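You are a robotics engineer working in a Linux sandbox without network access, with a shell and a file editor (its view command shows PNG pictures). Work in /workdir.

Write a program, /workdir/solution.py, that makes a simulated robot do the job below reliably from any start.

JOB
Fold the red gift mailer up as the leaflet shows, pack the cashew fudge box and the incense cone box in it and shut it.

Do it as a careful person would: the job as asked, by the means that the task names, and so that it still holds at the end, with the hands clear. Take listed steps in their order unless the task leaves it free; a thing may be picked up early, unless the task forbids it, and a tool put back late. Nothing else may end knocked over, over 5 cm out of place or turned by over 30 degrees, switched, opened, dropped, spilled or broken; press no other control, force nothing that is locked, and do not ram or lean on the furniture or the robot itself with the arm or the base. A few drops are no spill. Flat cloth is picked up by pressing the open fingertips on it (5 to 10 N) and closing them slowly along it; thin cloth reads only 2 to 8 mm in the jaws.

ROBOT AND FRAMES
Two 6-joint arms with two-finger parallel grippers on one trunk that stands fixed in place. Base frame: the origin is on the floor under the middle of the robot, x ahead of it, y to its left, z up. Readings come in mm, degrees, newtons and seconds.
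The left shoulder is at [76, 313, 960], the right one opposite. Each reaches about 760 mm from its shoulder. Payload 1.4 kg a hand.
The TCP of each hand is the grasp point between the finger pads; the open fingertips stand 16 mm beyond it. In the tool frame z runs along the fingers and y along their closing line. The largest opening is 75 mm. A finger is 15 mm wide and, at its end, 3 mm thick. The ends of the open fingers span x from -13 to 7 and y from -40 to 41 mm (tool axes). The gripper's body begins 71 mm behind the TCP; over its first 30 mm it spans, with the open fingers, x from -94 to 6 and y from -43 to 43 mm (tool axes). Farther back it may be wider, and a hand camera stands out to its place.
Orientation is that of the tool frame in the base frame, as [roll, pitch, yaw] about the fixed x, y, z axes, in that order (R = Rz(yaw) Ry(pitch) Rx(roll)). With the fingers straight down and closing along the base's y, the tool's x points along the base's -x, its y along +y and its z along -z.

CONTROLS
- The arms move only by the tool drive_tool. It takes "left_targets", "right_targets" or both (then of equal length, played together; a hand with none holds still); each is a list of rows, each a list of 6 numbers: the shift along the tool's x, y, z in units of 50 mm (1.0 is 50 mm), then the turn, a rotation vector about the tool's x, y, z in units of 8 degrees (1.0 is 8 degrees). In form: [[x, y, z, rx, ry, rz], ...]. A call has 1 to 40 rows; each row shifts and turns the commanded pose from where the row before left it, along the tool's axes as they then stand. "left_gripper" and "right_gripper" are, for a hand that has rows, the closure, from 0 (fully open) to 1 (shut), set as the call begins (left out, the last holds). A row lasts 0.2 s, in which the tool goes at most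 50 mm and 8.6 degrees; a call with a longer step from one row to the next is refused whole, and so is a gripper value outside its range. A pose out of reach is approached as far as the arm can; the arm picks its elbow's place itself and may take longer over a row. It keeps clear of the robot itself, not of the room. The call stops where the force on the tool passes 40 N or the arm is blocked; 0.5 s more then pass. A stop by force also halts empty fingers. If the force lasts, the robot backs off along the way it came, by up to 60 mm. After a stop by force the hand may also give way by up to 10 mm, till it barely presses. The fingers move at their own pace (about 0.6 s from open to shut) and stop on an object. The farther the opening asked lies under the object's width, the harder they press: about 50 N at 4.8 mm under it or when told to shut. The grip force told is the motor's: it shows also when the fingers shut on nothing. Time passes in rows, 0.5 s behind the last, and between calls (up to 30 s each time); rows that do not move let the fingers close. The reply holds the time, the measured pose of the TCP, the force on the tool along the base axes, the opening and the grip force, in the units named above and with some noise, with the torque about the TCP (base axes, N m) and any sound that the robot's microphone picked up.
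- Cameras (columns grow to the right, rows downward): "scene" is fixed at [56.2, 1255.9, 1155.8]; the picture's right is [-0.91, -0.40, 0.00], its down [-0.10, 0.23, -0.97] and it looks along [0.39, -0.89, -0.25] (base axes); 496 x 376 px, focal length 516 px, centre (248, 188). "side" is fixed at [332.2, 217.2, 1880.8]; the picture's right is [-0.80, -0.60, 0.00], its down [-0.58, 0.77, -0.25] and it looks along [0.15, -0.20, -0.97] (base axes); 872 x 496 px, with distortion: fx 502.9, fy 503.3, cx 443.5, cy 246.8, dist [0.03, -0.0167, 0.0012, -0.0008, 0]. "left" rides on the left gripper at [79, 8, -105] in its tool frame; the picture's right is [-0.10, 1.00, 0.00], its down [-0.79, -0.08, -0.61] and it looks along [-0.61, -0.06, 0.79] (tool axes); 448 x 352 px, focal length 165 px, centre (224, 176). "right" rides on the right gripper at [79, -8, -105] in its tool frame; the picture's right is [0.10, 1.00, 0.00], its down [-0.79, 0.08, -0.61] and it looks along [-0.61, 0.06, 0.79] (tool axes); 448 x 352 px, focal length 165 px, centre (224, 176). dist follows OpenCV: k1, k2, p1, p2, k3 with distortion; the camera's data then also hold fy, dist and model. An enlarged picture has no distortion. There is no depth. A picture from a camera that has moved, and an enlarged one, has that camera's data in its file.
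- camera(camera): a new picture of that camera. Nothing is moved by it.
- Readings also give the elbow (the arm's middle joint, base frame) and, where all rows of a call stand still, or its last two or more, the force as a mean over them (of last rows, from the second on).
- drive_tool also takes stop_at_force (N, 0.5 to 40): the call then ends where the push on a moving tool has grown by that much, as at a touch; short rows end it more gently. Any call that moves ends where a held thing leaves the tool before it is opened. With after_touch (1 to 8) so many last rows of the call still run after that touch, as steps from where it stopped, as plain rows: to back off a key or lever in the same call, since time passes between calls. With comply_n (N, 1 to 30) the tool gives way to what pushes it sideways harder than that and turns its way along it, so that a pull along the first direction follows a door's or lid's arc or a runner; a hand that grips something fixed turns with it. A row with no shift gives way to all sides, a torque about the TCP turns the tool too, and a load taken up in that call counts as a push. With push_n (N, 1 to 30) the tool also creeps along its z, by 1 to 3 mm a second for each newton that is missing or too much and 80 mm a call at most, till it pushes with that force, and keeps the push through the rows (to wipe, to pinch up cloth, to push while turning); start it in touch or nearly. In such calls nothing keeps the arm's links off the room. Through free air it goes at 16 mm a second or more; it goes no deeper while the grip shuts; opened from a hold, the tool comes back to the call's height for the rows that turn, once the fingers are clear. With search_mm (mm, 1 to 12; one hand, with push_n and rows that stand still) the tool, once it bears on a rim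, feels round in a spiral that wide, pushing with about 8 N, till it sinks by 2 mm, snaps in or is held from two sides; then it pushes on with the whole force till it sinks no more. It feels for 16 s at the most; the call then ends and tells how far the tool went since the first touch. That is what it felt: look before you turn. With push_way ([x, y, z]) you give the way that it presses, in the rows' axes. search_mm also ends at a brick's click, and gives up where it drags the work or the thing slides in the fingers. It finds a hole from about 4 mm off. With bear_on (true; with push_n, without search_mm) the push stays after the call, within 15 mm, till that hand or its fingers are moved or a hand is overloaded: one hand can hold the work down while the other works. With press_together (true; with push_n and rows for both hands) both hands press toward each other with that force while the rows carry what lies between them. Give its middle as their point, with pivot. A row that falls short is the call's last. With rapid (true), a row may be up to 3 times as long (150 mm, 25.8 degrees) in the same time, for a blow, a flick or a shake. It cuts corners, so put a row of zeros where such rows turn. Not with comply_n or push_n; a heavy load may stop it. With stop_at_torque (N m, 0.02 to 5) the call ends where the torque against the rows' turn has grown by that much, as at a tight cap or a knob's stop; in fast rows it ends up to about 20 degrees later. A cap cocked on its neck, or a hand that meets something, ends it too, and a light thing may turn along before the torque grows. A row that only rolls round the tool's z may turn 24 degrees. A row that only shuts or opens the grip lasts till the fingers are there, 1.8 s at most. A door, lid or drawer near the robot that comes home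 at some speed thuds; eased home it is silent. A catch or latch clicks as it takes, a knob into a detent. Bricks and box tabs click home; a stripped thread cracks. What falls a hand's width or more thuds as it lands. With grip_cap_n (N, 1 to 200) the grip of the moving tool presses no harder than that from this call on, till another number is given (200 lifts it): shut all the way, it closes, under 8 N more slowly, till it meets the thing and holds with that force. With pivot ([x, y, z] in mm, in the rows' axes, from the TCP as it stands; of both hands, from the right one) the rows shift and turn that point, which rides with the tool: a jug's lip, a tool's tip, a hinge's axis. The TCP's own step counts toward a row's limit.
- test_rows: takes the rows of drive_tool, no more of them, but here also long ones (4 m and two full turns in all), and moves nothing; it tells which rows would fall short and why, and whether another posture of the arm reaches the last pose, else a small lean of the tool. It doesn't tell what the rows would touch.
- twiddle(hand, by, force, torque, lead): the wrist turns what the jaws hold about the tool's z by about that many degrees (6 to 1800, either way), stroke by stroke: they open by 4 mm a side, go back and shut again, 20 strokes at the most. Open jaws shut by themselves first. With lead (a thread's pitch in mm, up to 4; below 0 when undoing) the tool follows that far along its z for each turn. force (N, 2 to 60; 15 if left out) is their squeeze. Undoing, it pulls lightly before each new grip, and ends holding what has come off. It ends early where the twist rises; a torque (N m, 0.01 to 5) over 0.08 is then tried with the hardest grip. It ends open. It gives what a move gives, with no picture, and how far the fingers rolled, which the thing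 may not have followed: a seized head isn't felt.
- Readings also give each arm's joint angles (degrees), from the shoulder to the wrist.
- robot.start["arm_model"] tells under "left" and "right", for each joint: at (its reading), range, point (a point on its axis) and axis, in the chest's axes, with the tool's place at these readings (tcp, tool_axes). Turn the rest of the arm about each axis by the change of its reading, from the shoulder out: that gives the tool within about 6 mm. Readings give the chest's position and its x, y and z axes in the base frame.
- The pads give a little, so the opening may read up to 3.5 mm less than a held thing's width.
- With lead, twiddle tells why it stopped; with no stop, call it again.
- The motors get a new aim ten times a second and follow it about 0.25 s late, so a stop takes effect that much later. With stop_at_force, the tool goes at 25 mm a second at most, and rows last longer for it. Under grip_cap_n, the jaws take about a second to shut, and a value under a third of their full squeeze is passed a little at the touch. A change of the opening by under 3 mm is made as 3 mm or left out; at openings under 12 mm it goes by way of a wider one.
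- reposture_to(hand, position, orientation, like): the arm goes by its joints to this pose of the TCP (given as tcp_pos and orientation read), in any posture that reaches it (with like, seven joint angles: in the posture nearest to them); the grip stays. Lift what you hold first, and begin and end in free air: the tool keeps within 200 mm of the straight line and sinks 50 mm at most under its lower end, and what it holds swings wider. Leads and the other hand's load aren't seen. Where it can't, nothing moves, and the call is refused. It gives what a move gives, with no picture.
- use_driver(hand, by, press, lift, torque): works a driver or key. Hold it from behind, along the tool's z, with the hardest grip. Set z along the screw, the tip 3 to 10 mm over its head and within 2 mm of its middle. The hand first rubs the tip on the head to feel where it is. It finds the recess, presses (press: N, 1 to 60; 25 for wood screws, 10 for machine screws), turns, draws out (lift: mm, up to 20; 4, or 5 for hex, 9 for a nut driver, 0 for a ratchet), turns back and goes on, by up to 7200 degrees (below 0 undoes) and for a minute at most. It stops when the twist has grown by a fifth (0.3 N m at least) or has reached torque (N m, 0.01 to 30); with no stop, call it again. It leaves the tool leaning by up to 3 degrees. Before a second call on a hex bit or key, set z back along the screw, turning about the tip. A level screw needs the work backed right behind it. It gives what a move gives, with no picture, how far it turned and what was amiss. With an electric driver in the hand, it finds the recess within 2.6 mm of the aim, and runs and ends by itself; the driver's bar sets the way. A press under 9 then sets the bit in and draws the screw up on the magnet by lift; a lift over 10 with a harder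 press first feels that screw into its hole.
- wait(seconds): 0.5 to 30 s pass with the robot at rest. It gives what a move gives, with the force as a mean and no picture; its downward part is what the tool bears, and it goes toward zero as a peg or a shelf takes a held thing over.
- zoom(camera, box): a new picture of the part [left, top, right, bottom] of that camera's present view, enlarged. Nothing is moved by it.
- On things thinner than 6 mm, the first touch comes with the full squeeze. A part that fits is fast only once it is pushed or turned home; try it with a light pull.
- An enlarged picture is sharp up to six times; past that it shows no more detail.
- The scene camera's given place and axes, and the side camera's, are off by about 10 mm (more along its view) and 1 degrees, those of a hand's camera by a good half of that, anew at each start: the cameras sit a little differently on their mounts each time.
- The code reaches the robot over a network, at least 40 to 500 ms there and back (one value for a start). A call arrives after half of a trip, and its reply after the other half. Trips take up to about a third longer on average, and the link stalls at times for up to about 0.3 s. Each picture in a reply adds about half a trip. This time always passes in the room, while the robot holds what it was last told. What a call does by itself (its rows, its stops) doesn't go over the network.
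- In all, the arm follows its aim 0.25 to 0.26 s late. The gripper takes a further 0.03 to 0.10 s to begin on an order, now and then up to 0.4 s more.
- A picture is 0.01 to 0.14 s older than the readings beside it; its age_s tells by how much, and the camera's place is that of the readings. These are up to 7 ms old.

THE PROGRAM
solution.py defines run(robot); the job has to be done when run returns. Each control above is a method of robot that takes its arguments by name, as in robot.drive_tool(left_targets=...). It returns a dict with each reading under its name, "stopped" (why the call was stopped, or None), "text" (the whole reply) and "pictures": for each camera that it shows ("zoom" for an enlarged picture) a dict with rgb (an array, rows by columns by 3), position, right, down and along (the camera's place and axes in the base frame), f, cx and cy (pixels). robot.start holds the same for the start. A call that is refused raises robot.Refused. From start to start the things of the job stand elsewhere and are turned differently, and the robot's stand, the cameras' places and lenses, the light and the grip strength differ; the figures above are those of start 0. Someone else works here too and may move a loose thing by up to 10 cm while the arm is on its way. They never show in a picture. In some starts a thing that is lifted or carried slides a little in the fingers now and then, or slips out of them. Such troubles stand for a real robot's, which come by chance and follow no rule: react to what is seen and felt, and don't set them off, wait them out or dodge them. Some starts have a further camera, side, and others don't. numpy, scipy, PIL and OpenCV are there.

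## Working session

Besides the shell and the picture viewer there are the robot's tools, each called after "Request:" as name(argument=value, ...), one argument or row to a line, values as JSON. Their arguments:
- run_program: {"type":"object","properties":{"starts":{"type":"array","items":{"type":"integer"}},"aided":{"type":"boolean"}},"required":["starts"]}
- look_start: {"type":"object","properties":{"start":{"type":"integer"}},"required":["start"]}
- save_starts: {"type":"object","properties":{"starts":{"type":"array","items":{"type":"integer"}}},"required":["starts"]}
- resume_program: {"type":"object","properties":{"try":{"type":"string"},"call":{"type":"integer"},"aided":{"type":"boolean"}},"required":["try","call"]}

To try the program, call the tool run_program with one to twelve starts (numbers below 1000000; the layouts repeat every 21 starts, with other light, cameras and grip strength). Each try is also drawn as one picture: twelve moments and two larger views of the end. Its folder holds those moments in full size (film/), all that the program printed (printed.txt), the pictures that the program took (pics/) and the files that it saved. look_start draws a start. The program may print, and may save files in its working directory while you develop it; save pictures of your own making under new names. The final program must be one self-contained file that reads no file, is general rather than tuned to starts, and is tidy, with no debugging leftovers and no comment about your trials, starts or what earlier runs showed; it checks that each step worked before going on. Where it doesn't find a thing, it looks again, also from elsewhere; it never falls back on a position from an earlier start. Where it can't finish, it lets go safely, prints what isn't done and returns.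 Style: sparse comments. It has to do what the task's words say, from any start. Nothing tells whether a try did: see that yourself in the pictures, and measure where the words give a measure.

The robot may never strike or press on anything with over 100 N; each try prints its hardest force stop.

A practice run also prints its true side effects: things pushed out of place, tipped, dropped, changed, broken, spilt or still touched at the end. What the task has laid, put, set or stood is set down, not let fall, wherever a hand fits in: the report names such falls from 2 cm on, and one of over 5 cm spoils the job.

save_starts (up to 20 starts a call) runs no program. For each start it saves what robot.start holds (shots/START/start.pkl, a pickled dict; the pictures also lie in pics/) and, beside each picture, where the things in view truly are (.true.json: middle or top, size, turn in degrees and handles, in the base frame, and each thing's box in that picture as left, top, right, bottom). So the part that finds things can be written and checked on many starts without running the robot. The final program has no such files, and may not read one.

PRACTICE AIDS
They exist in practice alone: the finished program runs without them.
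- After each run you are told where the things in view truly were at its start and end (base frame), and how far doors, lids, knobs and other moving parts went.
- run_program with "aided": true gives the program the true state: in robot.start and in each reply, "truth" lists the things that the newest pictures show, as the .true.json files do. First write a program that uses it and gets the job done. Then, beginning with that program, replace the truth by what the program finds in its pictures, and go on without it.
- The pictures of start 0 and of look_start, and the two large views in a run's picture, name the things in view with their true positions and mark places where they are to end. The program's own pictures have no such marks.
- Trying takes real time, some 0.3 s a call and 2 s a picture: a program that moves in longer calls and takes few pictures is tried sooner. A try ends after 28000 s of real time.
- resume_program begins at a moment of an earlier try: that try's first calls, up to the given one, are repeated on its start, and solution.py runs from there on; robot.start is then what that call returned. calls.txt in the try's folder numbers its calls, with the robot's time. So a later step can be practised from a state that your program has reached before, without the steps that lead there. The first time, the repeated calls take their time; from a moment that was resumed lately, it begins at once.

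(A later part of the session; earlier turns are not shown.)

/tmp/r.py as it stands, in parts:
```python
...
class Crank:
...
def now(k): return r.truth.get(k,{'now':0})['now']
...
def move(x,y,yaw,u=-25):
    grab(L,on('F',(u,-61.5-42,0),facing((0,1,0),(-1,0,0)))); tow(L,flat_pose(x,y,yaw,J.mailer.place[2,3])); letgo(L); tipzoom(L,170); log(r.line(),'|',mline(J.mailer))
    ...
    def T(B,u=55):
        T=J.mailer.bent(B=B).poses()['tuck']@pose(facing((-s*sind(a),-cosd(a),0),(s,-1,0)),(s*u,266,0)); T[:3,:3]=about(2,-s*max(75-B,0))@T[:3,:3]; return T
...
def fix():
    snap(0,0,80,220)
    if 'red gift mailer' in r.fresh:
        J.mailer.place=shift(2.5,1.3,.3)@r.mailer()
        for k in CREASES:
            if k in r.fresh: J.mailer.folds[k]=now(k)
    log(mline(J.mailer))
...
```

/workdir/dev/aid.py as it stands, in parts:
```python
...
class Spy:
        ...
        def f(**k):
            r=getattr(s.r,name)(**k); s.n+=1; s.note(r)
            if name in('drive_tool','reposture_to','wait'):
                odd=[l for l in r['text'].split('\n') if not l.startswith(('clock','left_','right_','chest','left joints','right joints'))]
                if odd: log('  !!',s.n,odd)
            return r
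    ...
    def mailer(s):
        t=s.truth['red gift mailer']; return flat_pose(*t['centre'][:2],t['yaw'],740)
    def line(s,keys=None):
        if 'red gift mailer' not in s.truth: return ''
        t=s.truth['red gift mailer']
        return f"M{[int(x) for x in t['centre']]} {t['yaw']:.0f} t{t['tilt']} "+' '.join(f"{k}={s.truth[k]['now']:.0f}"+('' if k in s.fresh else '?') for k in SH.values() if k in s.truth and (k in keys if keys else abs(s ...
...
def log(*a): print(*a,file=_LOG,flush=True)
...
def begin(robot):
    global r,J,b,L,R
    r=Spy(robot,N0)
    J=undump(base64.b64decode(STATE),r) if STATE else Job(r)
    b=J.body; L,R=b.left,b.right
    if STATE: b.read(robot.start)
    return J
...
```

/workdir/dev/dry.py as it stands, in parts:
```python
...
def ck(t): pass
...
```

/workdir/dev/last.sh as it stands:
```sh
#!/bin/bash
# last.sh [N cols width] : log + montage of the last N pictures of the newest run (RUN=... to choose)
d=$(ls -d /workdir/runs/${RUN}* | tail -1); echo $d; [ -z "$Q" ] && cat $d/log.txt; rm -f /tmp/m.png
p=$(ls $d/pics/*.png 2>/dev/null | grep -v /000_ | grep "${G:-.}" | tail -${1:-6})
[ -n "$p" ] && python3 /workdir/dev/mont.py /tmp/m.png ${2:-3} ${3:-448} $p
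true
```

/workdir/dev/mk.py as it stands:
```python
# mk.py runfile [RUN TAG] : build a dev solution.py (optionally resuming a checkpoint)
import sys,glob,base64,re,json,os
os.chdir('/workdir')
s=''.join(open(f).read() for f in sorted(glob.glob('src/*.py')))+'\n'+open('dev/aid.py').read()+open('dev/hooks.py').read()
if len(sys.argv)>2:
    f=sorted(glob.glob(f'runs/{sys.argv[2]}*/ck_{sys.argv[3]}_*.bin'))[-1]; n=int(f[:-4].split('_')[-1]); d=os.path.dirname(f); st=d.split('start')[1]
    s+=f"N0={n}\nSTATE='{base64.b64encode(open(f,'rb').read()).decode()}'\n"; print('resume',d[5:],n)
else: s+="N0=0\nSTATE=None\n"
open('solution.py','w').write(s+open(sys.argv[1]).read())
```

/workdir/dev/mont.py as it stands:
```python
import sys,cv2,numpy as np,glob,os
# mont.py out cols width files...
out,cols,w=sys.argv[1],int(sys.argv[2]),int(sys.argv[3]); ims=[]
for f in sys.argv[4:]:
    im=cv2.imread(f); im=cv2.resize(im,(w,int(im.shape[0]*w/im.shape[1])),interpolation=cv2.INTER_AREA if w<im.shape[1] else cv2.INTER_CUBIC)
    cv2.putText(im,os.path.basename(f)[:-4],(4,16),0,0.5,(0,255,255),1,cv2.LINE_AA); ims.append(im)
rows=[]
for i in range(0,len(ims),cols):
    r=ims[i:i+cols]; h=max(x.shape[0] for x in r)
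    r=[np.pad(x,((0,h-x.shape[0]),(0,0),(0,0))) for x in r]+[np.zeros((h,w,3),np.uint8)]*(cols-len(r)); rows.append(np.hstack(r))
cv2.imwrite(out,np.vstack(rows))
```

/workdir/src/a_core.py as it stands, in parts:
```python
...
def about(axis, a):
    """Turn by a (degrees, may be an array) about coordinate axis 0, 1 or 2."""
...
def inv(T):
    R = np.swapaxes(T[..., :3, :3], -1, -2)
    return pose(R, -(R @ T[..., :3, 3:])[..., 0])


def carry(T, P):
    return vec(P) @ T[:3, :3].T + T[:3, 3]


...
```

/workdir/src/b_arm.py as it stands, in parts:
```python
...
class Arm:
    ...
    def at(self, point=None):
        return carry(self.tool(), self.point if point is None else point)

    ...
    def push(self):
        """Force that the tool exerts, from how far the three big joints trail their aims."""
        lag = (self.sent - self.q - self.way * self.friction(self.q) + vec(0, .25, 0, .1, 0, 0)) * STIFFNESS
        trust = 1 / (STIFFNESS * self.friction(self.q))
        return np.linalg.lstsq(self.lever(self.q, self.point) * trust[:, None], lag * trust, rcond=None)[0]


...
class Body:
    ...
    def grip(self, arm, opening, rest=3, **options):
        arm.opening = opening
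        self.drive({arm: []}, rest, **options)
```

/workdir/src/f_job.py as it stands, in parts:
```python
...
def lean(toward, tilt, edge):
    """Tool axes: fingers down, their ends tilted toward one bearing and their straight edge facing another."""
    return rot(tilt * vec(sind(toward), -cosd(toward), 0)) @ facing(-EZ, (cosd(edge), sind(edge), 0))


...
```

```bash
cd /workdir; cat dev/y1.py > /tmp/r.py; cat >> /tmp/r.py <<'EOF'
def run(robot):
    begin(robot); fix(); A=L; s=-1; n='L'; v=-2; keys=['F','B']+[k+n for k in('outer','top','inner')]
    W=lambda d,z,t=0,f=(0,0):J.at((s*(103.2-d),v,z),about(1,s*t)@lean(90,26,-90),(-s*f[0],0,f[1]))
    def rep(tag,z=1):
        if z: r.zoom(camera=A.name,box=[174,130,274,209])
        p=carry(inv(J.mailer.place),A.at()); F=J.mailer.place[:3,:3].T@A.push(); log(r.n,tag,'%.0f,%.0f,%.0f'%(103.2-s*p[0],p[1],p[2]),(F*(-s,1,1)).round(),A.width,b.reply['left_gripper_force'],r.line(keys) if z else '')
    for o in (8.8,8,7):
        b.grip(A,24); b.move(A,*[W(1,95)]*(o>8.5),W(0,36),step=8,rest=1)
        b.grip(A,o,6); rep('shut')
        for N in (8,18):
            b.move(A,W(0,22,0,(0,-N)),step=3,rest=1); rep(N)
            if A.at()[2]<762: break
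        b.move(A,W(0,22))
        if now('topL')>78: break
    b.grip(A,32); b.move(A,W(1,100)); rep('free'); ck('L')
EOF
python3 dev/mk.py /tmp/r.py 065 L; python3 dev/dry.py | cut -c1-160 | tail -32
```

```text
resume 065_start28 307
dry ok
```

Request:
resume_program(
  try="065_start28",
  call=307,
  aided=true,
)

```text
start 28: the program crashed; ended at 604 s after 4 calls; force stops 0; side effects: gift box left side is still touched; gift box left inner is still touched; picture: runs/069_start28/film.png
truly, at the start (base frame, mm): red gift mailer middle [498.0, 224.0, 741.0], turned -60.0 degrees; cashew fudge box middle [391.0, -28.0, 753.0], turned 169.0 degrees; red gift mailer inside top [502.0, 226.0, 743.0], turned -60.0 degrees; incense cone box middle [376.0, -120.0, 752.0], turned 174.0 degrees; red gift mailer left front ear middle [355.0, 288.0, 741.0], turned to -0.0 degrees (shut 90.0, open 0.0); red gift mailer front wall middle [418.0, 177.0, 741.0], turned to 0.0 degrees (shut 90.0, open 0.0); red gift mailer left outer wall middle [431.0, 341.0, 741.0], turned to 0.0 degrees (shut 90.0, open 0.0); red gift mailer left wall top middle [413.0, 371.0, 741.0], turned to 0.0 degrees (shut 90.0, open 0.0); red gift mailer left inner wall middle [396.0, 400.0, 741.0], turned to 0.0 degrees (shut 90.0, open 0.0); red gift mailer left back ear middle [514.0, 380.0, 741.0], turned to 0.0 degrees (shut 90.0, open 0.0); red gift mailer right front ear middle [483.0, 67.0, 741.0], turned to -0.0 degrees (shut 90.0, open 0.0); red gift mailer back wall middle [579.0, 270.0, 741.0], turned to -0.0 degrees (shut 90.0, open 0.0); red gift mailer right outer wall middle [566.0, 107.0, 741.0], turned to 0.0 degrees (shut 90.0, open 0.0); red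 gift mailer right wall top middle [583.0, 77.0, 741.0], turned to 0.0 degrees (shut 90.0, open 0.0); gold gift tray middle [384.0, -72.0, 746.0], turned 171.0 degrees; red gift mailer left lid wing middle [601.0, 416.0, 741.0], turned to 0.0 degrees (shut 90.0, open 0.0)
truly, at the end (base frame, mm): red gift mailer middle [400.0, 198.0, 742.0], turned -94.0 degrees; cashew fudge box middle [391.0, -28.0, 753.0], turned 169.0 degrees; red gift mailer inside top [404.0, 197.0, 743.0], turned -94.0 degrees; incense cone box middle [376.0, -120.0, 752.0], turned 174.0 degrees; red gift mailer left inner wall middle [407.0, 294.0, 775.0], turned to 104.5 degrees (shut 90.0, open 0.0); red gift mailer left wall top middle [407.0, 297.0, 806.0], turned to 75.7 degrees (shut 90.0, open 0.0); red gift mailer left outer wall middle [407.0, 301.0, 774.0], turned to 89.8 degrees (shut 90.0, open 0.0); red gift mailer left front ear middle [373.0, 300.0, 773.0], turned to 89.6 degrees (shut 90.0, open 0.0); red gift mailer left back ear middle [443.0, 295.0, 774.0], turned to 89.6 degrees (shut 90.0, open 0.0); red gift mailer left lid wing middle [478.0, 308.0, 865.0], turned to 1.4 degrees (shut 90.0, open 0.0); red gift mailer front wall middle [338.0, 202.0, 773.0], turned to 89.0 degrees (shut 90.0, open 0.0); red gift mailer back wall middle [464.0, 193.0, 773.0], turned to 86.4 degrees (shut 90.0, open 0.0); red gift mailer lid middle [470.0, 193.0, 864.0], turned to -0.3 degrees (shut 90.0, open 0.0); red gift mailer right inner wall middle [388.0, 17.0, 806.0], turned to 1.1 degrees (shut 90.0, open 0.0); red gift mailer right lid wing middle [462.0, 78.0, 865.0], turned to 1.1 degrees (shut 90.0, open 0.0); red gift mailer right wall top middle [390.0, 43.0, 784.0],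 turned to 1.1 degrees (shut 90.0, open 0.0)
truly, parts that move: red gift mailer left front ear turns from 90 (shut) to 0 (open) degrees: -0 at the start, -0 to 89.6 on the way, 89.6 at the end; red gift mailer front wall turns from 90 (shut) to 0 (open) degrees: 0 at the start, 0 to 89.8 on the way, 89 at the end; red gift mailer left outer wall turns from 90 (shut) to 0 (open) degrees: 0 at the start, 0 to 89.9 on the way, 89.8 at the end; red gift mailer left wall top turns from 90 (shut) to 0 (open) degrees: 0 at the start, 0 to 75.7 on the way, 75.7 at the end; red gift mailer left inner wall turns from 90 (shut) to 0 (open) degrees: 0 at the start, 0 to 109.1 on the way, 104.5 at the end; red gift mailer left back ear turns from 90 (shut) to 0 (open) degrees: 0 at the start, 0 to 89.6 on the way, 89.6 at the end; red gift mailer right front ear turns from 90 (shut) to 0 (open) degrees: -0 at the start, -0 to 85.6 on the way, 85.6 at the end; red gift mailer back wall turns from 90 (shut) to 0 (open) degrees: -0 at the start, -0 to 86.4 on the way, 86.4 at the end
Traceback (most recent call last):
  File "solution.py", line 1356, in run
    b.grip(A,o,6); rep('shut')
    ~~~~~~^^^^^^^
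  File "solution.py", line 362, in grip
    self.drive({arm: []}, rest, **options)
    ~~~~~~~~~~^^^^^^^^^^^^^^^^^^^^^^^^^^^^
  File "solution.py", line 308, in drive
    raise Failed("an arm was stopped: " + str(self.reply["stopped"] or "out of reach"))
<run_path>.Failed: an arm was stopped: stopped in row 3 (left hand): the held thing left the tool; the commanded pose is now the measured one
```

```bash
cd /workdir && G=zoom dev/last.sh 2 2 700 | sed 's/ear//g' | grep -v "^\[" | cut -c1-300
```

```text
/workdir/runs/069_start28
308 snap F=90 B=86 tuck=1 wingL=1 FL=90 BL=90 outerL=90 topL=70 topR=1 innerL=109 innerR=1
  !! 311 ['stopped in row 3 (left hand): the held thing left the tool; the commanded pose is now the measured one']
```

```bash
cd /workdir; ls; ls src dev
```

```text
dev
pics
runs
shots
solution.py
src
start0
dev:
aid.py
aid0.py
base0.py
dry.py
geo.py
hooks.py
kin0.py
last.sh
lib.py
mk.py
model0.py
mont.py
opt.py
poses.pkl
x0.py
x1.py
y1.py

src:
a_core.py
b_arm.py
c_shape.py
c_space.py
d_sight.py
e_gauge.py
f_job.py
```

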